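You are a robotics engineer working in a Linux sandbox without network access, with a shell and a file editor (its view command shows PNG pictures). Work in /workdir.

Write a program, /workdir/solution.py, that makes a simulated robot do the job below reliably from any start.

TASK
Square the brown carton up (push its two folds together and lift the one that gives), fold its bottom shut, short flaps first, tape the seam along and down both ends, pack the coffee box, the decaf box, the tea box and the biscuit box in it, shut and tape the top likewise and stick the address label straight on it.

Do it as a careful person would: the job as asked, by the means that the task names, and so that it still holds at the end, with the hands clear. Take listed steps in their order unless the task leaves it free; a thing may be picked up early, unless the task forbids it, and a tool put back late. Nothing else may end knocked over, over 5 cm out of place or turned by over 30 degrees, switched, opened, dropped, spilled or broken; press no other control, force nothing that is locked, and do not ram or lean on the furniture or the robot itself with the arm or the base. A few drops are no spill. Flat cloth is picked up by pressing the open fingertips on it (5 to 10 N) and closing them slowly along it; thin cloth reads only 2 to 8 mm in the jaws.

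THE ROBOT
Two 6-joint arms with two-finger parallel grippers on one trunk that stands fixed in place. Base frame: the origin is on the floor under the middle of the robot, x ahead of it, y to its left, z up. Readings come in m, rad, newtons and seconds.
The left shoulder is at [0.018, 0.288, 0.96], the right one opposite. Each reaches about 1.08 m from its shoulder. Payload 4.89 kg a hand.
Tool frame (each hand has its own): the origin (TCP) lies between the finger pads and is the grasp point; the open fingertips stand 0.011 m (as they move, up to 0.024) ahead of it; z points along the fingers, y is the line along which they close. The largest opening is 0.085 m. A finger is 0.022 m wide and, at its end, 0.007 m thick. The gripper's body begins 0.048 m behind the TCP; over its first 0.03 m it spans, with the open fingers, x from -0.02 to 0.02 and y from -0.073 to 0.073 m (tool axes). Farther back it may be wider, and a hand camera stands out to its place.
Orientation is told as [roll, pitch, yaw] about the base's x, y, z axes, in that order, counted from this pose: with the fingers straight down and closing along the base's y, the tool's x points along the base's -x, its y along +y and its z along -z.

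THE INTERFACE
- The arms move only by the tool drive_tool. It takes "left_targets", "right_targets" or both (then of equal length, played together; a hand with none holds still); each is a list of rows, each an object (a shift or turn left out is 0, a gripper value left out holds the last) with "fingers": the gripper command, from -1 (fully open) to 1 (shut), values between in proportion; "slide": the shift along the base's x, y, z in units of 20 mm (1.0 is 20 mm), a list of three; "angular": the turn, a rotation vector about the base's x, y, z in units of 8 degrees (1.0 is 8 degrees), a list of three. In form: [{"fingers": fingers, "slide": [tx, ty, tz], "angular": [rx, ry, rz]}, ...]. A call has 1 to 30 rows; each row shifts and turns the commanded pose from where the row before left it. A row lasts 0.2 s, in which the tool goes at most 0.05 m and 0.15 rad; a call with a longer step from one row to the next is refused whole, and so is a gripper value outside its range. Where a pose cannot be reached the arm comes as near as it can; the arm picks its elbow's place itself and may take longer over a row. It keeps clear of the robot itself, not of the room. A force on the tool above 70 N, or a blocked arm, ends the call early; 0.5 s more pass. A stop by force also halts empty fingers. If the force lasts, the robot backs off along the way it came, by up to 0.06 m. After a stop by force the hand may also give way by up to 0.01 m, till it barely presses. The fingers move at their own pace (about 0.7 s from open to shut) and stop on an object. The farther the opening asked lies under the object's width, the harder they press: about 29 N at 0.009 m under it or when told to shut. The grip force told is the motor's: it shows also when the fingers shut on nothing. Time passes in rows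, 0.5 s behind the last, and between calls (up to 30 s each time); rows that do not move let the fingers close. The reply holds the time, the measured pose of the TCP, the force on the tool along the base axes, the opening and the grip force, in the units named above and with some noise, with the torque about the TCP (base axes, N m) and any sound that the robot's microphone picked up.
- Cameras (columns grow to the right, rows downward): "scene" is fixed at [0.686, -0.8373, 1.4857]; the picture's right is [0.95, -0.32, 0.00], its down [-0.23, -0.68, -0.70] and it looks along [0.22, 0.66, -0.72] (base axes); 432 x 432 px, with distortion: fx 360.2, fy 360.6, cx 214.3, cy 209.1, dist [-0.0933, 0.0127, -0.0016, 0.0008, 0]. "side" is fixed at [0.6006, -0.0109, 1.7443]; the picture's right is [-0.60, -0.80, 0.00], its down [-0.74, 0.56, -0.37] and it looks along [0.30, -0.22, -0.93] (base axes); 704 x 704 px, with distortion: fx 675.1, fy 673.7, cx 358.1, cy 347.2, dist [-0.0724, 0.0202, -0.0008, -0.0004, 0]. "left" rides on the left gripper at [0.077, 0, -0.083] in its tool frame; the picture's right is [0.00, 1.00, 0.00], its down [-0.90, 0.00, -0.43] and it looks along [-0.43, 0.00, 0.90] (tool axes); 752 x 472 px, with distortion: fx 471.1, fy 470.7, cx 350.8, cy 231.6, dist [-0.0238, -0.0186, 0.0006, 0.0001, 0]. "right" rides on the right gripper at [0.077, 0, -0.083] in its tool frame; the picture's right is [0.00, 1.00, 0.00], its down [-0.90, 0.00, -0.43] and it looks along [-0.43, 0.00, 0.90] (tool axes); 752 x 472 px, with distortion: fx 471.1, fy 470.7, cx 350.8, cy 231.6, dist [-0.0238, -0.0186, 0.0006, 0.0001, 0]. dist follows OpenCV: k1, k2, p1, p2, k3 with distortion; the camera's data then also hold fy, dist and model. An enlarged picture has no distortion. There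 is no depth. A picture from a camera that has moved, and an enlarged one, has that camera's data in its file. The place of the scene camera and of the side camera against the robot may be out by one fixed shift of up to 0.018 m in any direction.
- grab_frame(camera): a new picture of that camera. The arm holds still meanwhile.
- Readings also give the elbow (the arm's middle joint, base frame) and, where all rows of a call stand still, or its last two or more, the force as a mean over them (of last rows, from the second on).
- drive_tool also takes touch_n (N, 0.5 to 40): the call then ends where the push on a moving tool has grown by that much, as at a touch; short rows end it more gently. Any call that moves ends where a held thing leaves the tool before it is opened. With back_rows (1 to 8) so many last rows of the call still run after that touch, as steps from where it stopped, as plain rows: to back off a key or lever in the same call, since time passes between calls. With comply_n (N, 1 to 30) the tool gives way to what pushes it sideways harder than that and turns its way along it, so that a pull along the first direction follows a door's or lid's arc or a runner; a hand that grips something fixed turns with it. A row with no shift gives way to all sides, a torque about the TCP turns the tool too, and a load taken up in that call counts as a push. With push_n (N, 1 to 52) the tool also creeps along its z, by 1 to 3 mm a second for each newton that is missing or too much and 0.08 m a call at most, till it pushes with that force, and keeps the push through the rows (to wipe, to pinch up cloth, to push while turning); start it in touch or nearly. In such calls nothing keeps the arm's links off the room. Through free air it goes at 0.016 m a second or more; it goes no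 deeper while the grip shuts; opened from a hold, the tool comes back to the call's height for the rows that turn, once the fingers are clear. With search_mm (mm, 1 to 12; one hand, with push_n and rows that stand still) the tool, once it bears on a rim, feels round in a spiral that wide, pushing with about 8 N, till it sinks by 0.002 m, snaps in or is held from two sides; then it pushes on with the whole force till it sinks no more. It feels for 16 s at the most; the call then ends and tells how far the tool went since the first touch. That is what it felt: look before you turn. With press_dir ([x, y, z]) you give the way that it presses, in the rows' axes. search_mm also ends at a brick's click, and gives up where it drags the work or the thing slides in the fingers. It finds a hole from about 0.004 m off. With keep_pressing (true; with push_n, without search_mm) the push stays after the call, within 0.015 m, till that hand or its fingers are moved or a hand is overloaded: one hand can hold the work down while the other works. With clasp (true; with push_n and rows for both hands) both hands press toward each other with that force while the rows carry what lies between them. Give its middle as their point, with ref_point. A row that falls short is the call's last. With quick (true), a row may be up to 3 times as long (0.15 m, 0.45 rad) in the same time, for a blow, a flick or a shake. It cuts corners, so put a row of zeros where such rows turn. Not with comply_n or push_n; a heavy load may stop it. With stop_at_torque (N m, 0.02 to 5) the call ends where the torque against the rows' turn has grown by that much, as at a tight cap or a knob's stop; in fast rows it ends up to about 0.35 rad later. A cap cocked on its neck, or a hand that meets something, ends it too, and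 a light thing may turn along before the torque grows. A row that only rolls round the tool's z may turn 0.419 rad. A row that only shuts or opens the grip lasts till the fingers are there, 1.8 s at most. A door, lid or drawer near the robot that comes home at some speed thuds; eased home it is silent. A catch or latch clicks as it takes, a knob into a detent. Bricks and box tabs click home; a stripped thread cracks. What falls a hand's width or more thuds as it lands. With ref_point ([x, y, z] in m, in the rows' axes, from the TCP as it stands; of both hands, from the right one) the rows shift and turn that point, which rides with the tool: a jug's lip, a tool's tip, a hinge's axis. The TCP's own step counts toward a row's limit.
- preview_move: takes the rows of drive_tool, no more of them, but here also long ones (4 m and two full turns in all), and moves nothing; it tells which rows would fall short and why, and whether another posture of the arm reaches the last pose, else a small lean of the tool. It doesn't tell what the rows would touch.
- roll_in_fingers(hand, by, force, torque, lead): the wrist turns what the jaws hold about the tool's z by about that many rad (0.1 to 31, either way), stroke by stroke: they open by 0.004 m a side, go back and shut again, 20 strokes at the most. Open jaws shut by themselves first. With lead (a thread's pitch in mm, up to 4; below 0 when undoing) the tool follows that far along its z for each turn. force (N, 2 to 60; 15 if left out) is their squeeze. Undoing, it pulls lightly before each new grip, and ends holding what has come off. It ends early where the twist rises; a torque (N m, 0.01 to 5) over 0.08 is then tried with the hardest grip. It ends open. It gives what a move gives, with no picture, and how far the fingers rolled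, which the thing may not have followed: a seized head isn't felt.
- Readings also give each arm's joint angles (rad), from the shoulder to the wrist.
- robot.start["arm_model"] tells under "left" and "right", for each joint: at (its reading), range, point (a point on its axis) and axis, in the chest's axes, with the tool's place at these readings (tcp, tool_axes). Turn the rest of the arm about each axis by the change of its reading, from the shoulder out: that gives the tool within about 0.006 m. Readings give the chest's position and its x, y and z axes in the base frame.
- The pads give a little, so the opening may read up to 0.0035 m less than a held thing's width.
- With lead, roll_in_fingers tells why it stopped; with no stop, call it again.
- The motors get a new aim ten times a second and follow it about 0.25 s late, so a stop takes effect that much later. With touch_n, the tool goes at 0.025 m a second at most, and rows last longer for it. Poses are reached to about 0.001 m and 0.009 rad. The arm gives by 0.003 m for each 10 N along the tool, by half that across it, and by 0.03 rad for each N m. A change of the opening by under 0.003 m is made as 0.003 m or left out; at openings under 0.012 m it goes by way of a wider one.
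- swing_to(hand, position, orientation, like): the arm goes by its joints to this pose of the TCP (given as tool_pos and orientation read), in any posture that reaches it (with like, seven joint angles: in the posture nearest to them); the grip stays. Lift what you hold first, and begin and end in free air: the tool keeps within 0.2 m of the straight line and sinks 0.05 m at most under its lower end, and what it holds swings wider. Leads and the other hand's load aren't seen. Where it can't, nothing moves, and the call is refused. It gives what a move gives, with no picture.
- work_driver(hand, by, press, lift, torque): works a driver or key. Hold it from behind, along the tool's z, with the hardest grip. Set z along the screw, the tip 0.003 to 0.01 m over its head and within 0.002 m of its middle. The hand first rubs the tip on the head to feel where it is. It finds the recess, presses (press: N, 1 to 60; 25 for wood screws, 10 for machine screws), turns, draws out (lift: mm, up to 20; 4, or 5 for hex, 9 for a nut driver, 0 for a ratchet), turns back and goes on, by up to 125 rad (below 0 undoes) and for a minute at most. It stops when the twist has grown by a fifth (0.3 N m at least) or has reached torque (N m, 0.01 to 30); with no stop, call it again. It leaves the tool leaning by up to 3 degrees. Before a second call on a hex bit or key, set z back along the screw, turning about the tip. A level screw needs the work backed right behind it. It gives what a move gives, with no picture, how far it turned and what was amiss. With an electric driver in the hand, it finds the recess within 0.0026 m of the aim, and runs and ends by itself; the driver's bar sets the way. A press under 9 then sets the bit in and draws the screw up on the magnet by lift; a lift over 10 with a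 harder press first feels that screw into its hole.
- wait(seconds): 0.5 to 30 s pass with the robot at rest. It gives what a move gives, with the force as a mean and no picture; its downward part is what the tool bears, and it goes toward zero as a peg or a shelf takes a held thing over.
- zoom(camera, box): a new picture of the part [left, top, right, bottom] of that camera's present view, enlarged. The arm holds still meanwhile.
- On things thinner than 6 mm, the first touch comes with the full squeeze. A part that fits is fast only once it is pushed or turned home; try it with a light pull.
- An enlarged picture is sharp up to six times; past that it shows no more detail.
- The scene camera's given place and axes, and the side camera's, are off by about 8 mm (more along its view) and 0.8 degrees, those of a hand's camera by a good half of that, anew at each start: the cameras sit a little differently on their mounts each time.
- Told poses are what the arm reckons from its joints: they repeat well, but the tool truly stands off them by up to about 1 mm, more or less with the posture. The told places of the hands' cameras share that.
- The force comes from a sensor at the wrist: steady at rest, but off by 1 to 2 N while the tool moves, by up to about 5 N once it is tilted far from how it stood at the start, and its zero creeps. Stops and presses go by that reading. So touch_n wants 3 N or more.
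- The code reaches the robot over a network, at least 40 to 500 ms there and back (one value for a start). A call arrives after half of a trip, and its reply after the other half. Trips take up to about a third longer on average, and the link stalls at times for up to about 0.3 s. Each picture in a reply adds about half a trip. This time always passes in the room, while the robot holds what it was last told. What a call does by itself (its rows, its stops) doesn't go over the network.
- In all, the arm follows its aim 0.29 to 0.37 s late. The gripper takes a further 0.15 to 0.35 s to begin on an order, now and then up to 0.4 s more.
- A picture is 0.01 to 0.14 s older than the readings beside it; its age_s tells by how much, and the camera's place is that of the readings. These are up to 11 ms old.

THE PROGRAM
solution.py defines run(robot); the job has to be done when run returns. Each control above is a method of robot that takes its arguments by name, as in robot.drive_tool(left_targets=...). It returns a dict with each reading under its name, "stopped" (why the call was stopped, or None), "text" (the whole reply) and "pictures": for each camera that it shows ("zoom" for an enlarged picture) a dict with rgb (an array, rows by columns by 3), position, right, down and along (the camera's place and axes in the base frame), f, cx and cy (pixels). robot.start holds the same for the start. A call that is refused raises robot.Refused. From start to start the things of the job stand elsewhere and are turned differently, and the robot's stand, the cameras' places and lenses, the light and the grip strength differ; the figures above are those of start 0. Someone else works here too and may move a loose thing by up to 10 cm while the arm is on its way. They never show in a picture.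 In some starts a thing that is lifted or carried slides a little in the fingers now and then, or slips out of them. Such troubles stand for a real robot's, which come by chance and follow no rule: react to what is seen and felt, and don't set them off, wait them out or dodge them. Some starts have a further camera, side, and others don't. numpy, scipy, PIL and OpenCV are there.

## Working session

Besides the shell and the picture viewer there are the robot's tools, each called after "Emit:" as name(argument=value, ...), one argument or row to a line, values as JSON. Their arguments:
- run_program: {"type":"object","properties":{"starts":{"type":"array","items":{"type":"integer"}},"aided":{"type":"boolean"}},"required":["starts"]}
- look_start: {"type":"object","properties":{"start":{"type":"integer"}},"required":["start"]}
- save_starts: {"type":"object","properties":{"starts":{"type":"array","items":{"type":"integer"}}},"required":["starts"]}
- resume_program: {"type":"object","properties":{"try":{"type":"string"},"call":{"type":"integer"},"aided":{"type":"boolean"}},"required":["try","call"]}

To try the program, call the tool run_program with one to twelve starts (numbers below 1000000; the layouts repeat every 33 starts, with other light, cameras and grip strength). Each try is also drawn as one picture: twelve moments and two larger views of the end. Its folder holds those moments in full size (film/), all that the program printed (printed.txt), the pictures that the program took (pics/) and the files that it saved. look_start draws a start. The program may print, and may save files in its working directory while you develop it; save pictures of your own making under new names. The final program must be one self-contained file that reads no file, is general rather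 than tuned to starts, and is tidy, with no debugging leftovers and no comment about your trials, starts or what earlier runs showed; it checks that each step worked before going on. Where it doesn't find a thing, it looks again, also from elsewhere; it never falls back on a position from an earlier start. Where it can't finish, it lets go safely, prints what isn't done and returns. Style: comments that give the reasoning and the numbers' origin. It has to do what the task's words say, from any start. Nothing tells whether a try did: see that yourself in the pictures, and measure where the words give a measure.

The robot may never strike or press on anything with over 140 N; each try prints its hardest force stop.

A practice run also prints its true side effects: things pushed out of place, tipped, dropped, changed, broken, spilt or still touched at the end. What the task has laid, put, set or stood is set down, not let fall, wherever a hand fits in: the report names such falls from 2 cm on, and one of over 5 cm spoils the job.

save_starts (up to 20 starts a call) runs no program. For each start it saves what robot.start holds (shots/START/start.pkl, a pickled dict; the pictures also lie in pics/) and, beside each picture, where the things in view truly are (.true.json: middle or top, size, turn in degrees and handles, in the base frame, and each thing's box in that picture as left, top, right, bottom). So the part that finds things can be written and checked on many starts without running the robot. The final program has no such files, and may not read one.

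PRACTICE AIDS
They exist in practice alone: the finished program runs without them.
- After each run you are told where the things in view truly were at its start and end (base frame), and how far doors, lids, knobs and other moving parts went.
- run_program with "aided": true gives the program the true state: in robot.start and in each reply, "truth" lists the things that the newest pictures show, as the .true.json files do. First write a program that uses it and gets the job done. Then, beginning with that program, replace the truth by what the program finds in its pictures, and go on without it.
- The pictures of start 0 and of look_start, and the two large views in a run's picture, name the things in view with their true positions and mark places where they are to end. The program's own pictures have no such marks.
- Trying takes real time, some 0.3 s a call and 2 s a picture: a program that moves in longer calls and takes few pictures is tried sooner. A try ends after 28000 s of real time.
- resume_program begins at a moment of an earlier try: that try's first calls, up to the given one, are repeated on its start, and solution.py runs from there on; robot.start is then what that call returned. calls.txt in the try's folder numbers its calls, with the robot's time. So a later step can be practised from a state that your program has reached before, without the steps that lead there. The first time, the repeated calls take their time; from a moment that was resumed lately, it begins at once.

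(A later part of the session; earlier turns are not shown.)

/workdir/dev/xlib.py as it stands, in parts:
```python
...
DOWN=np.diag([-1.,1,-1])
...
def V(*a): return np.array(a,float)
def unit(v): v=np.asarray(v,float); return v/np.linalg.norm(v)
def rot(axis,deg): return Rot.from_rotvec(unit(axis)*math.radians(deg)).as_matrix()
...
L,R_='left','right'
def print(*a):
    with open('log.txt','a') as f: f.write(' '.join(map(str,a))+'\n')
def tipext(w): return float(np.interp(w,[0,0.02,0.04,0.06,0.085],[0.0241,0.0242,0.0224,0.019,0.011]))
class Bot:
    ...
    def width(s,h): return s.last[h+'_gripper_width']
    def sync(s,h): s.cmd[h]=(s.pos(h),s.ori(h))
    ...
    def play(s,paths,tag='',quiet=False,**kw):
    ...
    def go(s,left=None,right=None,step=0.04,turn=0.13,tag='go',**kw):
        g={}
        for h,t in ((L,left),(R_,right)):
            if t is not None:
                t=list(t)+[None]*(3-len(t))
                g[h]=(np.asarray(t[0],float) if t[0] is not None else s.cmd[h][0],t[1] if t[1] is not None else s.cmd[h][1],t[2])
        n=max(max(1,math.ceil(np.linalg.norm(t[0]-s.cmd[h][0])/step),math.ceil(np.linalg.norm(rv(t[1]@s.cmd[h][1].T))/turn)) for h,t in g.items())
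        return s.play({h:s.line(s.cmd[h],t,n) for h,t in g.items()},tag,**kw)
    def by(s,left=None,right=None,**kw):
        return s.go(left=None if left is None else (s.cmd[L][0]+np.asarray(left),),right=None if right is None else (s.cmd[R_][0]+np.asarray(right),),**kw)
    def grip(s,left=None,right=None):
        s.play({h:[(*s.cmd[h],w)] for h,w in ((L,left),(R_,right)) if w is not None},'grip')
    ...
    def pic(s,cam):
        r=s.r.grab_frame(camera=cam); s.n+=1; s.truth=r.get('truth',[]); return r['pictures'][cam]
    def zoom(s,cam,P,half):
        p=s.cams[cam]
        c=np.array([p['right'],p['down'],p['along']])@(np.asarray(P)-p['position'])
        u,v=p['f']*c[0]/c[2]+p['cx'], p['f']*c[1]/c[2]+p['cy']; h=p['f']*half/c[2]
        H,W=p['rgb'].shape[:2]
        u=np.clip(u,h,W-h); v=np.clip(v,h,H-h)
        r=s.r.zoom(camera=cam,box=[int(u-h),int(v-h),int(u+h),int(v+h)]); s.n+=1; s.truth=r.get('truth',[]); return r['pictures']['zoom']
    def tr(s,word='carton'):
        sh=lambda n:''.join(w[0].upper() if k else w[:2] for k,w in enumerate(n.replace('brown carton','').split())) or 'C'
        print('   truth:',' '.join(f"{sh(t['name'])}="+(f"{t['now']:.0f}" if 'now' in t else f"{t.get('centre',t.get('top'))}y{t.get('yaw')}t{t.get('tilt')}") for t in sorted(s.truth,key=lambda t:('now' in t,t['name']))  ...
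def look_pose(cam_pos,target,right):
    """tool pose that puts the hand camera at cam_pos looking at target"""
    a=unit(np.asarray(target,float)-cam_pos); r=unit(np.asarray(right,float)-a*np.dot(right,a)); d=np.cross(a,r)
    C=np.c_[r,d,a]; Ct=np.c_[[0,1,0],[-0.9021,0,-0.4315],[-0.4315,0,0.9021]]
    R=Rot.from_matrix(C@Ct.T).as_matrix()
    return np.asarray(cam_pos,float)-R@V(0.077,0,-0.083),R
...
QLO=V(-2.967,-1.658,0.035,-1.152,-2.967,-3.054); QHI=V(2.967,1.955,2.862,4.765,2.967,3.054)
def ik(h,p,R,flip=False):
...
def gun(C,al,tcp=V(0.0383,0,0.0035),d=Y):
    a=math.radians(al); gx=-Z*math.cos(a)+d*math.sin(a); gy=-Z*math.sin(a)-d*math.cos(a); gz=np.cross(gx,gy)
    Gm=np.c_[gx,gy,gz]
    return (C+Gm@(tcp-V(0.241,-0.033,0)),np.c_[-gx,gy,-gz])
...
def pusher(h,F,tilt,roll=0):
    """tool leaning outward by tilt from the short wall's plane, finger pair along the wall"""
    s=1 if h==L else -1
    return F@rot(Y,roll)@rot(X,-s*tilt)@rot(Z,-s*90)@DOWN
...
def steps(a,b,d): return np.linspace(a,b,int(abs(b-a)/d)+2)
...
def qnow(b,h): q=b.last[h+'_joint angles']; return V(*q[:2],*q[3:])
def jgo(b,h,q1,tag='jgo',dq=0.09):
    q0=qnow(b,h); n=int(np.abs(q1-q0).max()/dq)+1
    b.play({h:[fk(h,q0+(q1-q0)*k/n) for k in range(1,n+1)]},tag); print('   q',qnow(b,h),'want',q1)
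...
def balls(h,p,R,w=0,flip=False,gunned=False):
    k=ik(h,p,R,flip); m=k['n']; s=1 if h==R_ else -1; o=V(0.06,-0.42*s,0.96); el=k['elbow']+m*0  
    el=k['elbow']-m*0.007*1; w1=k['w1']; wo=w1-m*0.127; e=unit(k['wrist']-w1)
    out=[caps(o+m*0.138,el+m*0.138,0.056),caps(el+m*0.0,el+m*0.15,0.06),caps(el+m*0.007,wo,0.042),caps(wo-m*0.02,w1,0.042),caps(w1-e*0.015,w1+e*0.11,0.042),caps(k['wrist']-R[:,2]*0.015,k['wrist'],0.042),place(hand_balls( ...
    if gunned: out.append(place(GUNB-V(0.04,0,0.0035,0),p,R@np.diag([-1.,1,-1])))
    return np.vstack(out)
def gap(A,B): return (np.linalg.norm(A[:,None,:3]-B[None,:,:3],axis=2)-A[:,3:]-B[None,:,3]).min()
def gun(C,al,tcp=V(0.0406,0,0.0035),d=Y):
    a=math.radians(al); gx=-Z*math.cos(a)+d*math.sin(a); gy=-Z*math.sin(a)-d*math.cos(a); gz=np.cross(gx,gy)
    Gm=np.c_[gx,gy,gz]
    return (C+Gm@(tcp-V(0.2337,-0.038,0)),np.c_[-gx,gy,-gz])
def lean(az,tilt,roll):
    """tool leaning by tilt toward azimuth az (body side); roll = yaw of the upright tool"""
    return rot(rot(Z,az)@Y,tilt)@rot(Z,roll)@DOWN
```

```bash
cd /workdir
n=$(wc -l < dev/xlib.py); tail -n +$((n+1)) solution.py; echo ----; cat dev/x_sq.py; echo ----; cat dev/x_roll.py; echo ----; cat dev/x_long.py; echo; echo ----; cat dev/mk.sh dev/l dev/mont.py
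```

```text
def run(robot):
    b=Bot(robot); b.cams={c:robot.grab_frame(camera=c)['pictures'][c] for c in ('side','scene')}
    F=rot(Z,10); ex,ey=F[:,0],F[:,1]; S=V(0.658,-0.107,0.866); T=S+Z*0.0545
    def look(): b.zoom('side',S+V(0,0,0.06),0.19); b.tr()
    RH=pusher(L,F,25); w=0.06
    hold=lambda z: (T+ey*0.085+Z*z-RH@V(-0.011,0,tipext(w)),RH,w)
    g=lambda y,z,a: gun(T+ey*y+Z*z,a,d=ey)
    b.go(right=g(-0.145,-0.05,15),step=0.02)
    b.go(right=g(-0.11,-0.05,15),touch_n=4,step=0.004)
    dy=(b.cmd[R_][0]-g(-0.1255,-0.05,15)[0])@ey; print('dy',dy)
    b.go(left=hold(-0.006),step=0.003)
    y0=-0.1255+dy+0.007
    b.play({R_:[g(y0,z,15) for z in [-0.05,-0.05]+list(steps(-0.05,-0.008,0.006))]},'wall')
    b.play({R_:[g(y0,-0.008,15),g(y0-0.001,0.0,5),g(-0.118,0.006,-5),g(-0.113,0.0105,-15),g(-0.106,0.011,-25)]},'edge')
    b.play({R_:[g(-0.1,0.009,-28),g(-0.094,0.008,-28)]},'edge')
    print('gap',gap(balls(L,*hold(0)),balls(R_,*g(-0.06,0.008,-28),0.022,True,True)))
    b.go(right=g(-0.06,0.008,-28),step=0.008)
    if b.width(R_)>0.024: return
    RS=lean(57,58,-149); side=lambda z: (T+ex*0.068+ey*0.06+Z*z-RS[:,2]*0.02,RS,0)
    b.go(left=hold(0.03),step=0.01); b.go(left=side(0.04)); b.go(left=side(0.0),right=g(-0.06,0.008,-28),step=0.01); b.go(left=side(-0.008),step=0.004); look()
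    b.go(right=g(-0.03,0.008,-28),step=0.008); b.go(right=g(-0.03,0.018,-28)); b.go(right=g(0.0,0.018,-28)); b.go(right=g(0.0,0.008,-28),step=0.004)
    b.go(right=g(0.05,0.008,-28),step=0.008)
    b.go(right=g(0.105,0.008,-28),step=0.008); look()
    y1=0.1255+dy*0-0.006
    b.play({R_:[g(0.112,0.007,-32),g(0.117,0.002,-38),g(y1+0.002,-0.004,-44),g(y1+0.001,-0.010,-48)]},'edge2')
    for z in (0.025,0.045): b.go(right=g(y1,-z,-50),step=0.005)
    look()
    b.go(right=g(0.135,-0.045,-48),step=0.005)
    b.go(right=g(0.17,-0.045,-25),step=0.005)
    b.go(right=g(0.19,0.04,-10),step=0.01)
    b.go(right=g(-0.25,0.07,30)); look()
    b.go(left=side(0.06),step=0.02)
    p,R=look_pose(S+ey*0.28+Z*0.22-ex*0.05,S+ey*0.11,ex); b.go(left=(p,R,0.085)); b.pic('left')
    p,R=gun(S-ey*0.26+Z*0.10,40,d=ey); b.go(right=(p,R)); b.sync(R_)
    q=V(-0.6216,0.162,1.379,1.539,-0.4,-0.463); jgo(b,R_,q); b.sync(R_); q=qnow(b,R_); q[4]=1.57; jgo(b,R_,q)
    G=rot(Z,-10); RG=G@DOWN; PG=V(0.7065,-0.5466,0.7725)+G[:,0]*0.04
    b.go(right=(PG+Z*0.03,RG)); b.go(right=(PG-Z*0.01,RG),touch_n=3,step=0.004); b.grip(right=0.06); b.by(right=Z*0.2); b.pic('side'); b.tr('gun')
----
w=0.05
def RLf(t): return rot(X,-t)@rot(Z,-90)@DOWN
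def RRf(t): return rot(X,t)@rot(Z,90)@DOWN
def tcp(edge,R): return edge-R@V(-0.011,0,tipext(w))
def square(b):
    RL=RLf(9); RR=RRf(12)
    pl=tcp(V(0.77,-0.095+0.003,0.7440),RL); pr=tcp(V(0.77,-0.465-0.008,0.7490),RR)
    b.go(left=(pl+Z*0.15,RL,w),right=(pr+Z*0.15,RR,w))
    b.go(left=(pl,RL),right=(pr,RR),step=0.02)
    b.by(right=Y*0.03,step=0.002,touch_n=5)
    b.by(right=Y*0.005)
    b.by(right=Z*0.012+Y*0.001,step=0.004)
    b.by(left=-Y*0.005,right=Y*0.005,step=0.001)
    b.by(left=Y*0.005,right=-Y*0.005+Z*0.005,step=0.001)
    yA=-0.095+0.004
    def poses(a,back=0):
        tl=np.interp(a,[10,60,90,130],[9,12,32,55]); RL=RLf(tl)
        el=V(0.77,yA+np.interp(a,[10,30,90],[0.0,0.002,0.004]),0.7405+0.022*math.sin(math.radians(tl)))
        tr=np.interp(a,[10,60,90,130],[12,12,20,40]); RR=RRf(tr); r=math.radians(a)
        rad=0.15-np.interp(a,[25,60],[0,0.015]); out=np.interp(a,[10,25,60],[0,0.0,0.0035])
        er=V(0.77,yA-0.22-rad*math.cos(r)-out*math.sin(r)+np.interp(a,[10,30],[0.004,0.001]),0.7435+rad*math.sin(r)-out*math.cos(r))
        return (tcp(el,RL),RL),(tcp(er,RR),RR)
    def sweep(a0,a1):
        ps=[poses(a) for a in np.linspace(a0,a1,int(abs(a1-a0)/3)+2)]
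        b.play({L:[p[0] for p in ps],R_:[p[1] for p in ps]},f'to{a1}')
    return sweep
----
"""Exploration helpers (development only)."""
import numpy as np, cv2, math
from scipy.spatial.transform import Rotation as Rot
np.set_printoptions(precision=4,suppress=True,linewidth=160)
DOWN=np.diag([-1.,1,-1])
X,Y,Z=np.eye(3)
def V(*a): return np.array(a,float)
def unit(v): v=np.asarray(v,float); return v/np.linalg.norm(v)
def rot(axis,deg): return Rot.from_rotvec(unit(axis)*math.radians(deg)).as_matrix()
def frame(z,y):
    z=unit(z); y=unit(np.asarray(y,float)-z*np.dot(y,z)); return np.c_[np.cross(y,z),y,z]
def rv(R): return Rot.from_matrix(R).as_rotvec()
def rpy(R): return Rot.from_matrix(R@DOWN.T).as_euler('xyz')
def fing(w): return float(np.clip(1-2*w/0.085,-1,1))
L,R_='left','right'
def print(*a):
    with open('log.txt','a') as f: f.write(' '.join(map(str,a))+'\n')
def tipext(w): return float(np.interp(w,[0,0.02,0.04,0.06,0.085],[0.0241,0.0242,0.0224,0.019,0.011]))
class Bot:
    def __init__(s,robot):
        s.r=robot; s.last=robot.start; s.cmd={}; s.n=0
        for h in (L,R_): s.sync(h)
    def pos(s,h): return np.array(s.last[h+'_tool_pos'])
    def ori(s,h): return Rot.from_euler('xyz',s.last[h+'_orientation']).as_matrix()@DOWN
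    def force(s,h): return np.array(s.last[h+'_wrist_force'])
    def width(s,h): return s.last[h+'_gripper_width']
    def sync(s,h): s.cmd[h]=(s.pos(h),s.ori(h))
    def show(s,tag='',hands=(L,R_)):
        o=f"[{s.n}] {tag} t={s.last['t']}"
        for h in hands:
            o+=f" | {h[0].upper()} p={s.pos(h)} e={np.round((s.pos(h)-s.cmd[h][0])*1000).astype(int)} F={s.force(h)} w={s.width(h)}"
        print(o)
        extra=[l for l in s.last['text'].split('\n') if not l.startswith(('t:','left','right','chest'))]
        if extra: print('     >>',[e[:110] for e in extra])
    def rows(s,h,poses):
        p,R=s.cmd[h]; out=[]
        for e in poses:
            row={'slide':((e[0]-p)/0.02).tolist(),'angular':(np.degrees(rv(e[1]@R.T))/8).tolist()}
            if len(e)>2 and e[2] is not None: row['fingers']=fing(e[2])
            out.append(row); p,R=e[0],e[1]
        return out
    def play(s,paths,tag='',quiet=False,**kw):
        n=max(len(v) for v in paths.values())
        paths={h:list(v)+[v[-1]]*(n-len(v)) for h,v in paths.items()}
        i=0
        while i<n:
            k=max(max(math.ceil(np.linalg.norm(v[i][0]-s.cmd[h][0])/0.045),math.ceil(np.linalg.norm(rv(v[i][1]@s.cmd[h][1].T))/0.14)) for h,v in paths.items())
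            if k>1:
                paths={h:s.line(s.cmd[h],v[i],k)+v[i+1:] for h,v in paths.items()}; n+=k-1-i; i=0
            a={h+'_targets':s.rows(h,v[i:i+30]) for h,v in paths.items()}
            s.last=s.r.drive_tool(**a,**kw); s.n+=1
            for h,v in paths.items(): s.cmd[h]=tuple(v[i:i+30][-1][:2])
            st=s.last['stopped']
            if not quiet or st: s.show(tag,tuple(paths))
            far=any(np.linalg.norm(s.pos(h)-s.cmd[h][0])>0.03 for h in paths)
            if st or 'push_n' in kw or far:
                for h in paths: s.sync(h)
                if st and 'held thing' in s.last['text']:
                    import re
                    i+=max(1,int(re.search(r'row (\d+)',s.last['text']).group(1))-1); continue
                if st: return st
            i+=30
    def line(s,a,b,n):
        w=rv(b[1]@a[1].T)
        return [(a[0]+(b[0]-a[0])*k/n,Rot.from_rotvec(w*k/n).as_matrix()@a[1],b[2] if len(b)>2 else None) for k in range(1,n+1)]
    def go(s,left=None,right=None,step=0.04,turn=0.13,tag='go',**kw):
        g={}
        for h,t in ((L,left),(R_,right)):
            if t is not None:
                t=list(t)+[None]*(3-len(t))
                g[h]=(np.asarray(t[0],float) if t[0] is not None else s.cmd[h][0],t[1] if t[1] is not None else s.cmd[h][1],t[2])
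        n=max(max(1,math.ceil(np.linalg.norm(t[0]-s.cmd[h][0])/step),math.ceil(np.linalg.norm(rv(t[1]@s.cmd[h][1].T))/turn)) for h,t in g.items())
        return s.play({h:s.line(s.cmd[h],t,n) for h,t in g.items()},tag,**kw)
    def by(s,left=None,right=None,**kw):
        return s.go(left=None if left is None else (s.cmd[L][0]+np.asarray(left),),right=None if right is None else (s.cmd[R_][0]+np.asarray(right),),**kw)
    def grip(s,left=None,right=None):
        s.play({h:[(*s.cmd[h],w)] for h,w in ((L,left),(R_,right)) if w is not None},'grip')
    def wait(s,t):
        s.last=s.r.wait(seconds=t); s.n+=1; s.show('wait')
    def pic(s,cam):
        r=s.r.grab_frame(camera=cam); s.n+=1; s.truth=r.get('truth',[]); return r['pictures'][cam]
    def zoom(s,cam,P,half):
        p=s.cams[cam]
        c=np.array([p['right'],p['down'],p['along']])@(np.asarray(P)-p['position'])
        u,v=p['f']*c[0]/c[2]+p['cx'], p['f']*c[1]/c[2]+p['cy']; h=p['f']*half/c[2]
        H,W=p['rgb'].shape[:2]
        u=np.clip(u,h,W-h); v=np.clip(v,h,H-h)
        r=s.r.zoom(camera=cam,box=[int(u-h),int(v-h),int(u+h),int(v+h)]); s.n+=1; s.truth=r.get('truth',[]); return r['pictures']['zoom']
    def tr(s,word='carton'):
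        sh=lambda n:''.join(w[0].upper() if k else w[:2] for k,w in enumerate(n.replace('brown carton','').split())) or 'C'
        print('   truth:',' '.join(f"{sh(t['name'])}="+(f"{t['now']:.0f}" if 'now' in t else f"{t.get('centre',t.get('top'))}y{t.get('yaw')}t{t.get('tilt')}") for t in sorted(s.truth,key=lambda t:('now' in t,t['name'])) if word in t['name']))
def look_pose(cam_pos,target,right):
    """tool pose that puts the hand camera at cam_pos looking at target"""
    a=unit(np.asarray(target,float)-cam_pos); r=unit(np.asarray(right,float)-a*np.dot(right,a)); d=np.cross(a,r)
    C=np.c_[r,d,a]; Ct=np.c_[[0,1,0],[-0.9021,0,-0.4315],[-0.4315,0,0.9021]]
    R=Rot.from_matrix(C@Ct.T).as_matrix()
    return np.asarray(cam_pos,float)-R@V(0.077,0,-0.083),R
A1,A2,D4,D5,D6=0.4254,0.3920,0.1340,0.1000,0.2420
QLO=V(-2.967,-1.658,0.035,-1.152,-2.967,-3.054); QHI=V(2.967,1.955,2.862,4.765,2.967,3.054)
def ik(h,p,R,flip=False):
    s=1 if h==R_ else -1
    z=R[:,2]; w=p-D6*z-V(0.06,-0.42*s,0.96); r=math.hypot(w[0],w[1])
    psi=math.atan2(w[1],w[0])-s*math.asin(min(1,D4/r))
    u=V(math.cos(psi),math.sin(psi),0); n=np.cross(Z,u)
    q5=math.acos(np.clip(s*z@n,-1,1))*(-1 if flip else 1)
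    d=(z-s*n*math.cos(q5))/(math.sin(q5) or 1e-9)
    phi=math.atan2(-d@u,-d[2]); e=math.cos(phi)*u-math.sin(phi)*Z
    w1=w-D5*e; a,b=w1@u,w1[2]; D=math.hypot(a,b)
    q3=math.acos(np.clip((D*D-A1*A1-A2*A2)/(2*A1*A2),-1,1))
    q2=math.atan2(a,b)-math.atan2(A2*math.sin(q3),A1+A2*math.cos(q3))
    q4=(q2+q3-phi+1.337)%(2*math.pi)-1.337
    q6=s*math.atan2(-R[:,0]@np.cross(z,e),-R[:,0]@e)
    o=V(0.06,-0.42*s,0.96)
    el=o+A1*(math.sin(q2)*u+math.cos(q2)*Z)
    return dict(q=V(s*psi,q2,q3,q4,q5,q6),slack=A1+A2-D,wrist=w+o,w1=w1+o,w1out=w1+o-s*n*0.127,elbow=el+s*n*0.007,n=n*s)
def gun(C,al,tcp=V(0.0383,0,0.0035),d=Y):
    a=math.radians(al); gx=-Z*math.cos(a)+d*math.sin(a); gy=-Z*math.sin(a)-d*math.cos(a); gz=np.cross(gx,gy)
    Gm=np.c_[gx,gy,gz]
    return (C+Gm@(tcp-V(0.241,-0.033,0)),np.c_[-gx,gy,-gz])
TZ=0.74
def pusher(h,F,tilt,roll=0):
    """tool leaning outward by tilt from the short wall's plane, finger pair along the wall"""
    s=1 if h==L else -1
    return F@rot(Y,roll)@rot(X,-s*tilt)@rot(Z,-s*90)@DOWN
def edge(P,R,w): return (P-R@V(-0.011,0,tipext(w)),R,w)
def bear(P,n,R,w):
    """pose whose fingertips bear on the plane through P with inward normal n, contact line at P"""
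    return (P-R@V(0.011*np.clip(n@R[:,0]/0.15,-1,1),0,tipext(w)),R,w)
def steps(a,b,d): return np.linspace(a,b,int(abs(b-a)/d)+2)
def carton(b):
    t=[t for t in b.truth if t['name']=='brown carton'][0]
    return V(*t['centre']),t['yaw']

def flap_tip(H,out,sig,R,w,r=0.058,gap=0):
    a=math.radians(sig); d=Z*math.cos(a)-out*math.sin(a); o=out*math.cos(a)+Z*math.sin(a)
    half=0.011*abs(o@R[:,0])+(w/2+0.007)*abs(o@R[:,1])
    return (H+d*r+o*(0.0035+half+gap)-R[:,2]*tipext(w),R,w)
def now(b,name): return [t['now'] for t in b.truth if t['name'].endswith(name)][0]
def run(robot):
    b=Bot(robot); b.cams={'side':robot.grab_frame(camera='side')['pictures']['side']}
    O=V(0.668,-0.135,TZ); F=rot(Z,9); ex,ey=F[:,0],F[:,1]; w=0.05
    def look(z=0.08): b.zoom('side',O+V(0,0,z),0.22); b.tr()
    A=V(0.6499,-0.0194,0.74); B=A-ey*0.22+Z*0.0035
    def right(a,rad=0.147):
        r=math.radians(a); return edge(B+rad*(Z*math.sin(r)-ey*math.cos(r)),pusher(R_,F,12),w)
    for a0,a1 in ((112,131),(131,60)):
        b.play({R_:[right(a) for a in steps(a0,a1,4)]},f'to{a1}'); look()
    b.by(right=-ey*0.03+Z*0.03); b.wait(3); look()
    C,yaw=carton(b); a=math.radians(now(b,'left wall')); F=rot(Z,yaw+90); ex,ey=F[:,0],F[:,1]
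    M=C-ey*0.075*math.cos(a)+Z*(0.075*math.sin(a)+0.0017)
    def clasp(M,roll,gap,w=0.0): return {h:edge(M+s*ey*(0.1135+gap),pusher(h,F,33,roll),w) for h,s in ((L,1),(R_,-1))}
    c=clasp(M+Z*0.1,-58,0.04); b.go(**c); b.go(**clasp(M,-58,0.03)); b.go(**clasp(M,-58,-0.003),step=0.005); look()
    S=M.copy(); S[2]=TZ+0.126
    def turn(t):
        q=math.radians(90*t); z=max(0.0785*math.cos(q)+0.126*math.sin(q),0)+0.012*math.sin(math.pi*t)**0.5
        return clasp(V(M[0],M[1],TZ+z),-58+90*t,-0.003)
    ps=[turn(t) for t in np.linspace(0,1,22)]
    for h in (L,R_): print(h,[round(ik(h,*p[h][:2])['slack'],3) for p in ps[::7]],[round(ik(h,*p[h][:2])['w1out'][2],3) for p in ps[::7]])
    b.play({h:[p[h] for p in ps] for h in (L,R_)},'rolled'); look(0.15)
    b.go(**clasp(S,32,0.03),step=0.005); b.go(**clasp(S+Z*0.1,0,0.05,0.04)); look(0.15)
    w=0.04
    def fold(sig,gap=0): return {h:flap_tip(S+s*ey*0.11+Z*0.047,s*ey,sig,pusher(h,F,np.interp(sig,[0,90],[30,18])),w,gap=gap) for h,s in ((L,1),(R_,-1))}
    b.go(**fold(0,0.02))
    for a0,a1 in ((-10,30),(30,60),(60,90),(90,115),(115,135),(135,20)):
        ps=[fold(x) for x in steps(a0,a1,5)]
        b.play({h:[p[h] for p in ps] for h in (L,R_)},f'fold{a1}'); look(0.18)
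----
def run(robot):
    b=Bot(robot); b.cams={'side':robot.grab_frame(camera='side')['pictures']['side']}
    F=rot(Z,9.6); ex,ey=F[:,0],F[:,1]; S=V(0.664,-0.1095,0.866)
    def look(): b.zoom('side',S+V(0,0,0.06),0.17); b.tr()
    b.go(left=(b.cmd[L][0]*V(1,1,0)+Z*1.07,),right=(b.cmd[R_][0]*V(1,1,0)+Z*1.09-ey*0.05,))
    RB=F@rot(Z,-179)@DOWN
    hold=lambda z: (S+ex*0.042+Z*(0.047+0.0035+z+0.011),RB,0.085)
    def top(s,R,sig,r,dz=0):
        a=math.radians(sig); d=Z*math.cos(a)-s*ex*math.sin(a); n=s*ex*math.cos(a)+Z*math.sin(a)
        P=S+s*ex*0.075+Z*(0.051+dz)+d*r+n*0.0035
        return (P-R[:,2]*0.024,R,0)
    RA=F@rot(Y,-22)@DOWN
    b.go(left=hold(0.13),right=(top(-1,RA,0,0.075,0.06)[0]-ey*0.15,RA,0))
    b.go(left=hold(0.04)); b.go(left=hold(-0.003),step=0.008)
    b.go(right=top(-1,RA,0,0.075,0.06)); b.go(right=top(-1,RA,0,0.075,0.015)); look()
    b.go(right=top(-1,RA,0,0.075,-0.01),touch_n=4,step=0.004); dz=b.cmd[R_][0][2]-top(-1,RA,0,0.075)[0][2]; print('dz',dz); look()
    rr=lambda s: np.interp(s,[0,30,60,90],[0.072,0.072,0.066,0.052])
    for a0,a1 in ((0,10),(10,20),(20,35),(35,60),(60,92)):
        b.play({R_:[top(-1,RA,x,rr(x),dz*max(0,1-x/90)+0.004*max(0,(x-60)/30)) for x in steps(a0,a1,3)]},f'near{a1}'); look()
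    b.go(left=hold(0.13),step=0.02); look()
    b.by(right=Z*0.08-ex*0.06,step=0.02); b.by(right=-ey*0.25); look()
    RF=F@DOWN
    b.go(left=(top(1,RF,0,0.075,0.06)[0],F@rot(Z,-90)@DOWN,0));b.go(left=top(1,RF,0,0.075,0.06)); b.go(left=top(1,RF,0,0.075,0.015))
    b.go(left=top(1,RF,0,0.075,-0.01),touch_n=4,step=0.004); dz=b.cmd[L][0][2]-top(1,RF,0,0.075)[0][2]; print('dz',dz); look()
    for a0,a1 in ((0,10),(10,20),(20,35),(35,60),(60,92)):
        b.play({L:[top(1,RF,x,rr(x),dz*max(0,1-x/90)) for x in steps(a0,a1,3)]},f'far{a1}'); look()
    b.by(left=Z*0.08+ex*0.04,step=0.02); b.by(left=ey*0.2); look()

----
#!/bin/bash
# mk.sh : solution.py = xlib + stdin
cat /workdir/dev/xlib.py - > /workdir/solution.py; python3 -m py_compile /workdir/solution.py
#!/bin/bash
d=$(ls -dt /workdir/runs/*/ | head -1); echo $d; cut -c1-${W:-210} $d/log.txt | tail -${1:-40}
import sys,glob,cv2,numpy as np,os
# usage: mont.py run cols cell [filter...]  -> /workdir/m.png
run=sys.argv[1]
if run=='last': run=sorted(glob.glob('/workdir/runs/*'),key=os.path.getmtime)[-1]
elif not os.path.isdir(run): run=glob.glob(f'/workdir/runs/{run}*')[0]
cols=int(sys.argv[2]); cell=int(sys.argv[3]); flt=sys.argv[4:]
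fs=[f for f in sorted(glob.glob(run+'/pics/*.png')) if not os.path.basename(f).startswith('000')]
if flt==['film']: fs=sorted(glob.glob(run+'/film/*.png'))
elif flt:
    def ok(f):
        b=os.path.basename(f); n=int(b.split('_')[0])
        for x in flt:
            if '-' in x:
                a,c=x.split('-')
                if int(a)<=n<=int(c): return True
            elif x.isdigit():
                if int(x)==n: return True
            elif x in b: return True
        return False
    fs=[f for f in fs if ok(f)]
ims=[cv2.imread(f) for f in fs]
ch=int(cell*max(i.shape[0]/i.shape[1] for i in ims))
out=[]
for f,im in zip(fs,ims):
    k=min(cell/im.shape[1],ch/im.shape[0]); im=cv2.resize(im,None,fx=k,fy=k,interpolation=cv2.INTER_AREA if k<1 else cv2.INTER_CUBIC)
    c=np.zeros((ch,cell,3),np.uint8); c[:im.shape[0],:im.shape[1]]=im[:ch,:cell]
    cv2.putText(c,os.path.basename(f)[:-4],(4,16),0,0.55,(0,255,255),2); out.append(c)
while len(out)%cols: out.append(out[0]*0)
cv2.imwrite('/workdir/m.png',np.vstack([np.hstack(out[i:i+cols]) for i in range(0,len(out),cols)]))
print(run,len(fs))
```

```bash
cd /workdir; cat dev/common.py; cat runs/031_start10/log.txt | cut -c1-220; ls runs/031_start10 runs/031_start10/pics; tail -45 runs/031_start10/calls.txt | cut -c1-100
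```

```text
import pickle, json, numpy as np, cv2, glob, os
from PIL import Image
def load(i): return pickle.load(open(f'/workdir/shots/{i}/start.pkl','rb'))
def truth(i):
    out={}
    for f in glob.glob(f'/workdir/shots/{i}/pics/*.true.json'):
        for th in json.load(open(f))['things']:
            out[th['name']]=th
    return out
def K(p): return np.array([[p['f'],0,p['cx']],[0,p.get('fy',p['f']),p['cy']],[0,0,1.]])
def Rm(p): return np.array([p['right'],p['down'],p['along']],float)
def proj(p,P):
    P=np.asarray(P,float); sh=P.shape[:-1]
    c=(P.reshape(-1,3)-np.asarray(p['position']))@Rm(p).T
    x=c[:,0]/c[:,2]; y=c[:,1]/c[:,2]
    if 'dist' in p:
        k1,k2,p1,p2,k3=p['dist']; r2=x*x+y*y
        g=1+k1*r2+k2*r2**2+k3*r2**3
        x,y=x*g+2*p1*x*y+p2*(r2+2*x*x), y*g+p1*(r2+2*y*y)+2*p2*x*y
    return np.stack([p['f']*x+p['cx'],p.get('fy',p['f'])*y+p['cy']],-1).reshape(sh+(2,))
def ray(p,uv):
    uv=np.asarray(uv,float).reshape(-1,1,2)
    n=cv2.undistortPoints(uv,K(p),np.asarray(p.get('dist',np.zeros(5)),float)).reshape(-1,2)
    d=np.c_[n,np.ones(len(n))]@Rm(p)
    return d/np.linalg.norm(d,axis=1,keepdims=True)
def onz(p,uv,z):
    d=ray(p,uv); o=np.asarray(p['position'])
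    return o+d*((z-o[2])/d[:,2:3])
def topview(p,z,x0,x1,y0,y1,res):
    xs=np.arange(x1,x0,-res); ys=np.arange(y1,y0,-res)
    X,Y=np.meshgrid(xs,ys,indexing='ij')
    uv=proj(p,np.stack([X,Y,np.full_like(X,z)],-1)).astype(np.float32)
    return cv2.remap(p['rgb'],uv[...,0],uv[...,1],cv2.INTER_LINEAR)
def loadpic(path):
    p=json.load(open(path.replace('.png','.json')))
    p['rgb']=np.array(Image.open(path).convert('RGB'))
    return p
def planeview(p,O,ex,ey,x0,x1,y0,y1,res,grid=0.01):
    """picture resampled on plane O+x*ex+y*ey; x right, y up"""
    xs=np.arange(x0,x1,res); ys=np.arange(y1,y0,-res)
    Xg,Yg=np.meshgrid(xs,ys)
    P=np.asarray(O)+Xg[...,None]*np.asarray(ex)+Yg[...,None]*np.asarray(ey)
    uv=proj(p,P).astype(np.float32)
    im=cv2.remap(p['rgb'],uv[...,0],uv[...,1],cv2.INTER_CUBIC)
    if grid:
        o=im.copy()
        for x in np.arange(np.ceil(x0/grid)*grid,x1,grid):
            u=int(round((x-x0)/res)); cv2.line(o,(u,0),(u,im.shape[0]),(0,255,255),1)
            cv2.putText(im,f'{x*1000:.0f}',(u+2,12),0,0.38,(255,255,0),1)
        for y in np.arange(np.ceil(y0/grid)*grid,y1,grid):
            v=int(round((y1-y)/res)); cv2.line(o,(0,v),(im.shape[1],v),(0,255,255),1)
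            cv2.putText(im,f'{y*1000:.0f}',(2,v-2),0,0.38,(255,255,0),1)
        im=cv2.addWeighted(im,0.75,o,0.25,0)
    return im
def run(n): return glob.glob(f'/workdir/runs/{n}*')[0]
def save(im,name='m'): Image.fromarray(im).save(f'/workdir/{name}.png')
[1] go t=178.7 | R p=[ 0.6952 -0.3354  1.0473] e=[0 0 0] F=[-0.6 -1.3 -4.4] w=0.022
[2] go t=181.1 | R p=[ 0.6917 -0.3112  1.0467] e=[  3 -10   0] F=[-0.9 -1.5 -3.8] w=0.022
     >> ['heard: rip', 'stopped in row 9 (right hand): the force on the tool changed by as much as was asked; the commanded pose now l']
dy 0.005233452255812983
[3] go t=183.6 | L p=[ 0.6407 -0.005   0.9372] e=[ 1  1 10] F=[-2.9 -0.5 27.6] w=0.0628
[4] wall t=186.4 | R p=[ 0.6887 -0.3062  1.0896] e=[-1 -2  0] F=[-0.1 -5.5 -5.8] w=0.0224
     >> ['heard: rip']
[5] edge t=188.9 | R p=[ 0.6637 -0.1654  1.1234] e=[-1  0  1] F=[-0.7 -0.5 -3.9] w=0.022
     >> ['heard: rip']
[6] edge t=190.0 | R p=[ 0.66   -0.1431  1.1176] e=[-1  1  1] F=[-0.5 -1.2 -2.9] w=0.022
gap 0.06688596724647909
[7] go t=191.7 | R p=[ 0.6541 -0.1102  1.1175] e=[-1  0  1] F=[-0.7 -1.5 -2.1] w=0.022
[8] go t=193.6 | L p=[ 0.6395 -0.0051  0.9585] e=[-1  0 -5] F=[ 0.4 -0.2 -0.3] w=0.06
     >> ['heard: rip', 'stopped in row 4 (left hand): the held thing left the tool; the commanded pose is now the measured one']
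[9] go t=194.5 | L p=[ 0.6407 -0.0059  0.9626] e=[1 0 0] F=[-0.1 -0.1  0.3] w=0.06
[10] go t=197.2 | L p=[ 0.7234 -0.0218  0.9715] e=[0 0 0] F=[ 0.6  0.2 -0.3] w=0.0
[11] go t=198.9 | L p=[ 0.7245 -0.0212  0.9393] e=[1 1 8] F=[ 0.3  1.7 20.5] w=0.0 | R p=[ 0.6547 -0.1103  1.1173] e=[0 0 0] F=[-0.9 -1.4 -2.8] w=0.022
[12] go t=200.2 | L p=[ 0.7265 -0.0203  0.939 ] e=[ 3  2 16] F=[-0.1  2.7 37.9] w=0.0
   truth: C=[0.582, -0.12, 0.867]y-80.0t90 in=[0.658, -0.106, 0.911]y-80.0tNone baBF=90 baTF=4 baW=92 frBF=90 leBF=90 leTF=0 leW=88 riBF=90
[14] go t=201.9 | R p=[ 0.6488 -0.0805  1.1173] e=[-1  0  0] F=[-0.9 -0.7 -3.7] w=0.022
[15] go t=203.6 | R p=[ 0.6488 -0.0804  1.1267] e=[-1  1  0] F=[-0.2 -0.2 -4.8] w=0.022
[16] go t=204.6 | R p=[ 0.6434 -0.0505  1.1265] e=[-1  1  0] F=[-1.3 -0.4 -4.4] w=0.022
[17] go t=206.7 | R p=[ 0.6436 -0.0509  1.1171] e=[-1  0  0] F=[-1.  -1.2 -4.2] w=0.022
[18] go t=208.8 | R p=[ 0.6351 -0.002   1.1172] e=[-1  0  0] F=[-0.5 -0.6 -4.2] w=0.022
     >> ['heard: snap']
[19] go t=210.9 | R p=[0.6249 0.052  1.1168] e=[-2  0  0] F=[-0.3 -1.6 -0.9] w=0.022
     >> ['heard: rip, rip']
   truth: C=[0.582, -0.12, 0.866]y-80.0t90 in=[0.658, -0.106, 0.911]y-80.0tNone baBF=90 baTF=4 baW=92 frBF=90 leBF=90 leTF=0 leW=88 riBF=90
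[21] edge2 t=212.6 | R p=[0.6117 0.1257 1.0755] e=[-1 -2  8] F=[-0.7  1.8 10.6] w=0.0228
[22] go t=213.7 | R p=[0.6117 0.127  1.0717] e=[-1 -5 23] F=[-0.6  0.7  9.5] w=0.0232
[23] go t=215.4 | R p=[0.6115 0.1277 1.0516] e=[-1 -4 23] F=[-0.9  1.3 10.3] w=0.0264
     >> ['heard: rip']
   truth: C=[0.582, -0.12, 0.866]y-80.0t90 in=[0.658, -0.106, 0.911]y-80.0tNone baBF=90 baTF=4 baW=92 frBF=90 leBF=90 leTF=0 leW=88 riBF=90
[25] go t=216.7 | R p=[0.6119 0.1285 1.0512] e=[  1 -13  18] F=[-1.4 -1.4  6.7] w=0.0264
[26] go t=219.3 | R p=[0.618  0.093  1.0873] e=[  1 -13  21] F=[-0.1 -2.2 11.8] w=0.0304
[27] go t=222.9 | R p=[0.6229 0.0622 1.1725] e=[  1 -13  15] F=[-1.3 -0.9 -4.7] w=0.022
     >> ['heard: rip']
[28] go t=226.6 | R p=[ 0.7205 -0.4943  1.1554] e=[  0 -13  17] F=[-0.8 -0.7 -4.3] w=0.022
     >> ['heard: snap']
   truth: C=[0.582, -0.12, 0.867]y-80.0t90 in=[0.658, -0.106, 0.911]y-80.0tNone baBF=90 baTF=4 baW=92 frBF=90 leBF=90 leTF=0 leW=88 riBF=90
[30] go t=228.3 | L p=[ 0.7243 -0.0213  0.9904] e=[ 1  1 -1] F=[ 0.7  0.9 -0.4] w=0.0
[31] go t=231.4 | L p=[0.5966 0.0733 1.0225] e=[2 0 0] F=[-0.2 -0.2 -0.1] w=0.0848
[33] go t=233.6 | R p=[ 0.7259 -0.5273  1.1052] e=[  0 -13  16] F=[-0.4 -1.  -4.7] w=0.022
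[34] jgo t=239.5 | R p=[ 0.7243 -0.4558  1.4859] e=[1 1 0] F=[-1.9 -0.8 -6.9] w=0.022
   q [-0.621  0.162  1.374  1.531 -0.396 -0.463] want [-0.6216  0.162   1.379   1.539  -0.4    -0.463 ]
[35] jgo t=244.6 | R p=[ 0.5919 -0.6363  1.1514] e=[-1  0  0] F=[ 1.4 -1.  -4.3] w=0.022
   q [-0.62   0.161  1.374  1.529  1.578 -0.463] want [-0.621  0.162  1.374  1.531  1.57  -0.463]
[36] go t=248.1 | R p=[ 0.7452 -0.5541  0.8036] e=[-1 -1  1] F=[ 1.4 -0.5 -4.8] w=0.022
[37] go t=250.9 | R p=[ 0.7452 -0.5543  0.7724] e=[-1 -1 10] F=[ 1.3  0.2 -1.9] w=0.022
     >> ['stopped in row 11 (right hand): the force on the tool changed by as much as was asked; the commanded pose now ']
[38] grip t=252.6 | R p=[ 0.7454 -0.5542  0.7724] e=[0 0 0] F=[ 1.7 -0.5 -0.2] w=0.06
[39] go t=255.2 | R p=[ 0.745  -0.554   0.9711] e=[ 0  0 -1] F=[ 1.1  0.  -0.1] w=0.06
   truth: reTG=[0.801, -0.547, 0.769]y-10.0t0
runs/031_start10:
calls.txt
film
film.png
log.txt
pics
printed.txt
solution.py

runs/031_start10/pics:
165_right.json
165_right.png
166_side.json
166_side.png
167_scene.json
167_scene.png
182_zoom.json
182_zoom.png
190_zoom.json
190_zoom.png
194_zoom.json
194_zoom.png
200_zoom.json
200_zoom.png
203_left.json
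203_left.png
213_side.json
213_side.png
127 173.7 s grab_frame
128 175.3 s drive_tool
129 175.4 s grab_frame
130 175.6 s grab_frame
131 175.8 s grab_frame
132 178.7 s drive_tool
133 181.1 s drive_tool
134 183.6 s drive_tool
135 186.4 s drive_tool
136 188.9 s drive_tool
137 190.0 s drive_tool
138 191.7 s drive_tool
139 193.6 s drive_tool
140 194.5 s drive_tool
141 197.2 s drive_tool
142 198.9 s drive_tool
143 200.2 s drive_tool
144 200.3 s zoom
145 201.9 s drive_tool
146 203.6 s drive_tool
147 204.6 s drive_tool
148 206.7 s drive_tool
149 208.8 s drive_tool
150 210.9 s drive_tool
151 211.0 s zoom
152 212.6 s drive_tool
153 213.7 s drive_tool
154 215.4 s drive_tool
155 215.5 s zoom
156 216.7 s drive_tool
157 219.3 s drive_tool
158 222.9 s drive_tool
159 226.6 s drive_tool
160 226.7 s zoom
161 228.3 s drive_tool
162 231.4 s drive_tool
163 231.5 s grab_frame
164 233.6 s drive_tool
165 239.5 s drive_tool
166 244.6 s drive_tool
167 248.1 s drive_tool
168 250.9 s drive_tool
169 252.6 s drive_tool
170 255.2 s drive_tool
171 255.2 s grab_frame
```

```bash
cd /workdir; cat > /tmp/a.py <<'EOF'
import sys; sys.path.insert(0,'dev')
from xlib import *
import builtins; print=builtins.print
F=rot(Z,10); ex,ey=F[:,0],F[:,1]; S=V(0.658,-0.107,0.866); T=S+Z*0.0545
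g=lambda y,z,a: gun(T+ey*y+Z*z,a,d=ey)
for a in [(-0.12,-0.05,15),(-0.1,0.009,-28),(0.105,0.008,-28),(0.112,0.007,-32),(0.117,0.002,-38),(0.1215,-0.004,-44),(0.1205,-0.01,-48),(0.1195,-0.025,-50),(0.1195,-0.045,-50),(0.135,-0.045,-48)]:
    p,R=g(*a); k=ik(R_,p,R,True); print(a,p,k['q'],round(k['slack'],3))
print(QLO,QHI)
EOF
python3 /tmp/a.py; python3 dev/mont.py 031 3 400 zoom left
```

```text
(-0.12, -0.05, 15) [ 0.6904 -0.3112  1.0472] [-0.1748  0.1415  2.0688  0.6396 -1.2215  0.2618] 0.399
(-0.1, 0.009, -28) [ 0.662  -0.1499  1.1178] [ 0.2428  0.1225  1.881   0.4327 -1.6391 -0.4887] 0.335
(0.105, 0.008, -28) [0.6264 0.052  1.1168] [ 0.6687  0.3787  1.553   0.3609 -2.065  -0.4887] 0.234
(0.112, 0.007, -32) [0.6229 0.0717 1.1114] [ 0.7016  0.4144  1.5161  0.3597 -2.0978 -0.5585] 0.223
(0.117, 0.002, -38) [0.6188 0.0952 1.0981] [ 0.7388  0.4639  1.4787  0.3717 -2.1351 -0.6632] 0.213
(0.1215, -0.004, -44) [0.6149 0.1172 1.0818] [ 0.772   0.5149  1.4443  0.3884 -2.1682 -0.7679] 0.204
(0.1205, -0.01, -48) [0.6131 0.1273 1.0679] [ 0.7866  0.5447  1.4351  0.409  -2.1829 -0.8378] 0.201
(0.1195, -0.025, -50) [0.6124 0.1317 1.0487] [ 0.7928  0.5709  1.4463  0.4463 -2.1891 -0.8727] 0.204
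(0.1195, -0.045, -50) [0.6124 0.1317 1.0287] [ 0.7928  0.5922  1.4679  0.4893 -2.1891 -0.8727] 0.21
(0.135, -0.045, -48) [0.6106 0.1416 1.0329] [ 0.8068  0.6039  1.436   0.4691 -2.203  -0.8378] 0.201
[-2.967 -1.658  0.035 -1.152 -2.967 -3.054] [2.967 1.955 2.862 4.765 2.967 3.054]
/workdir/runs/031_start10 5
```

View /workdir/m.png

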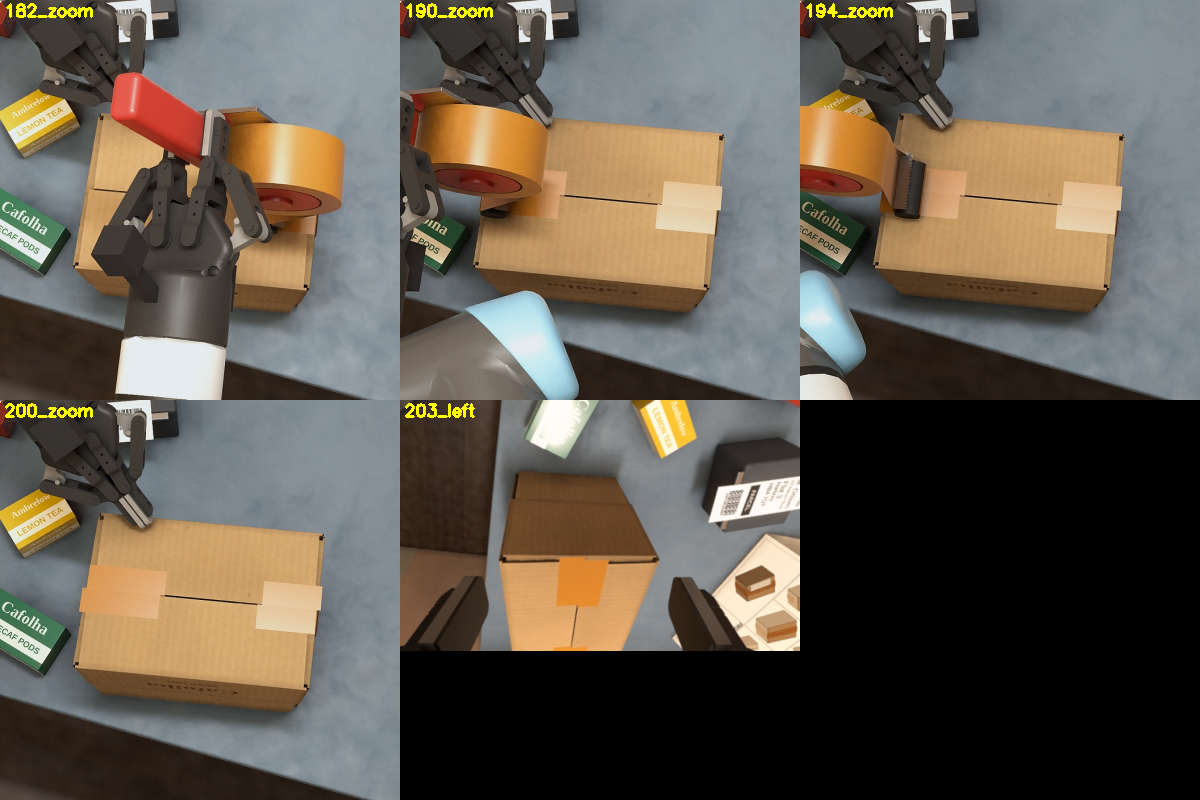

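```bash
cd /workdir; cat >> dev/xlib.py <<'EOF'
def gun(C,al,tcp=V(0.0406,0,0.0035),d=Y):
    a=math.radians(al); gx=-Z*math.cos(a)+d*math.sin(a); gy=-Z*math.sin(a)-d*math.cos(a); gz=np.cross(gx,gy)
    Gm=np.c_[gx,gy,gz]
    return (C+Gm@(tcp-V(0.233,-0.0335,0)),np.c_[-gx,gy,-gz])
def roll_on(P,n,al,Fn,d):
    """roller bearing on point P (outward normal n) with force Fn"""
    p,R=gun(P+n*0.012,al,d=d); ax=unit(P+n*0.012-p); perp=n-ax*(n@ax)
    return (p-Fn*(0.0004*n+0.0009*perp),R)
EOF
cat > /tmp/a.py <<'EOF'
import sys; sys.path.insert(0,'dev')
from xlib import *
import builtins; print=builtins.print
for gam in (10,18):
  F=rot(Z,gam); ex,ey=F[:,0],F[:,1]; S=V(0.658,-0.107,0.866); T=S+Z*0.0545
  RS=lean(47+gam,58,-159+gam); side=lambda z: (T+ex*0.068+ey*0.06+Z*z-RS[:,2]*0.02,RS,0)
  B=balls(L,*side(0))
  for al in (-28,-40,-50,-60):
    print(gam,al,[round(gap(B,balls(R_,*gun(T+ey*y+Z*z,al,d=ey),0.022,True,True))*1000) for y,z in ((-0.06,.012),(-.02,.012),(0.02,.012),(0.06,.012),(0.11,.012),(0.125,-0.05),(0.19,-0.05))])
EOF
python3 /tmp/a.py
```

```text
10 -28 [108, 73, 45, 32, 39, 41, 20]
10 -40 [106, 72, 44, 31, 39, 41, -6]
10 -50 [92, 70, 44, 31, 29, 35, -11]
10 -60 [78, 65, 43, 31, 11, 33, -14]
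18 -28 [108, 73, 45, 32, 39, 41, 46]
18 -40 [106, 72, 44, 31, 39, 41, 54]
18 -50 [92, 70, 44, 31, 39, 41, 48]
18 -60 [78, 65, 43, 31, 39, 42, 38]
```

```bash
cd /workdir; dev/mk.sh <<'EOF'
def run(robot):
    b=Bot(robot); b.cams={c:robot.grab_frame(camera=c)['pictures'][c] for c in ('side','scene')}
    F=rot(Z,10); ex,ey=F[:,0],F[:,1]; S=V(0.658,-0.106,0.866); T=S+Z*0.0545
    def look(): b.zoom('side',S+V(0,0,0.06),0.19); b.tr()
    RH=pusher(L,F,25); w=0.06
    hold=lambda z: (T+ey*0.085+Z*z-RH@V(-0.011,0,tipext(w)),RH,w)
    def on(y,z,deg,al,Fn):
        a=math.radians(deg); return roll_on(T+ey*y+Z*z,Z*math.cos(a)+ey*math.sin(a),al,Fn,ey)
    g=lambda y,z,a: gun(T+ey*y+Z*z,a,d=ey)
    b.go(right=g(-0.145,-0.05,15),step=0.02)
    b.go(left=hold(-0.005),right=on(-0.1135,-0.05,-90,15,5),step=0.003)
    b.play({R_:[on(-0.1135,z,-90,15,5) for z in steps(-0.05,-0.012,0.006)]},'wall')
    b.play({R_:[on(-0.1135,-0.0075,-85,10,4),on(-0.1135,-0.0075,-70,0,3),on(-0.11,0,-60,-8,2),on(-0.11,0,-40,-16,2),on(-0.11,0,-20,-24,3),on(-0.11,0,0,-30,5)]},'edge')
    b.go(right=on(-0.1,0,0,-35,7),step=0.005)
    b.go(right=on(-0.06,0,0,-42,7),step=0.008)
    if b.width(R_)>0.024: return
    RS=lean(57,58,-149); side=lambda z: (T+ex*0.068+ey*0.06+Z*z-RS[:,2]*0.02,RS,0)
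    b.go(left=hold(0.03),step=0.01); b.go(left=side(0.04)); b.go(left=side(0.001),right=on(-0.06,0,0,-42,7),step=0.01); look()
    for y in (-0.02,0.02,0.06,0.105): b.go(right=on(y,0,0,-50,7),step=0.008)
    b.play({R_:[on(0.11,0,0,-50,5),on(0.11,0,20,-50,3),on(0.11,0,40,-50,2),on(0.11,0,60,-50,2),on(0.1135,-0.0075,70,-50,2),on(0.1135,-0.0075,90,-50,3)]},'edge2')
    b.go(right=on(0.1135,-0.014,90,-50,5),step=0.003)
    if b.width(R_)>0.024: look(); return
    for z in (0.03,0.055): b.go(right=on(0.1135,-z,90,-50,5),step=0.005)
    look()
    b.go(right=g(0.14,-0.055,-48),step=0.005)
    b.go(right=g(0.17,-0.055,-25),step=0.005)
    b.go(right=g(0.19,-0.055,-15),step=0.005)
    b.go(right=g(0.19,0.04,-10),step=0.01)
    b.go(right=g(-0.25,0.07,30)); look()
    b.go(left=side(0.06),step=0.02)
    p,R=look_pose(S+ey*0.28+Z*0.22-ex*0.05,S+ey*0.11,ex); b.go(left=(p,R,0.085)); b.pic('left')
    p,R=gun(S-ey*0.26+Z*0.10,40,d=ey); b.go(right=(p,R)); b.sync(R_)
    q=V(-0.6216,0.162,1.379,1.539,-0.4,-0.463); jgo(b,R_,q); b.sync(R_); q=qnow(b,R_); q[4]=1.57; jgo(b,R_,q)
    G=rot(Z,-10); RG=G@DOWN; PG=V(0.7065,-0.5466,0.7725)+G[:,0]*0.04
    b.go(right=(PG+Z*0.03,RG)); b.go(right=(PG-Z*0.01,RG),touch_n=3,step=0.004); b.grip(right=0.06); b.by(right=Z*0.2); b.pic('side'); b.tr('gun')
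EOF
```

```text
(no output)
```

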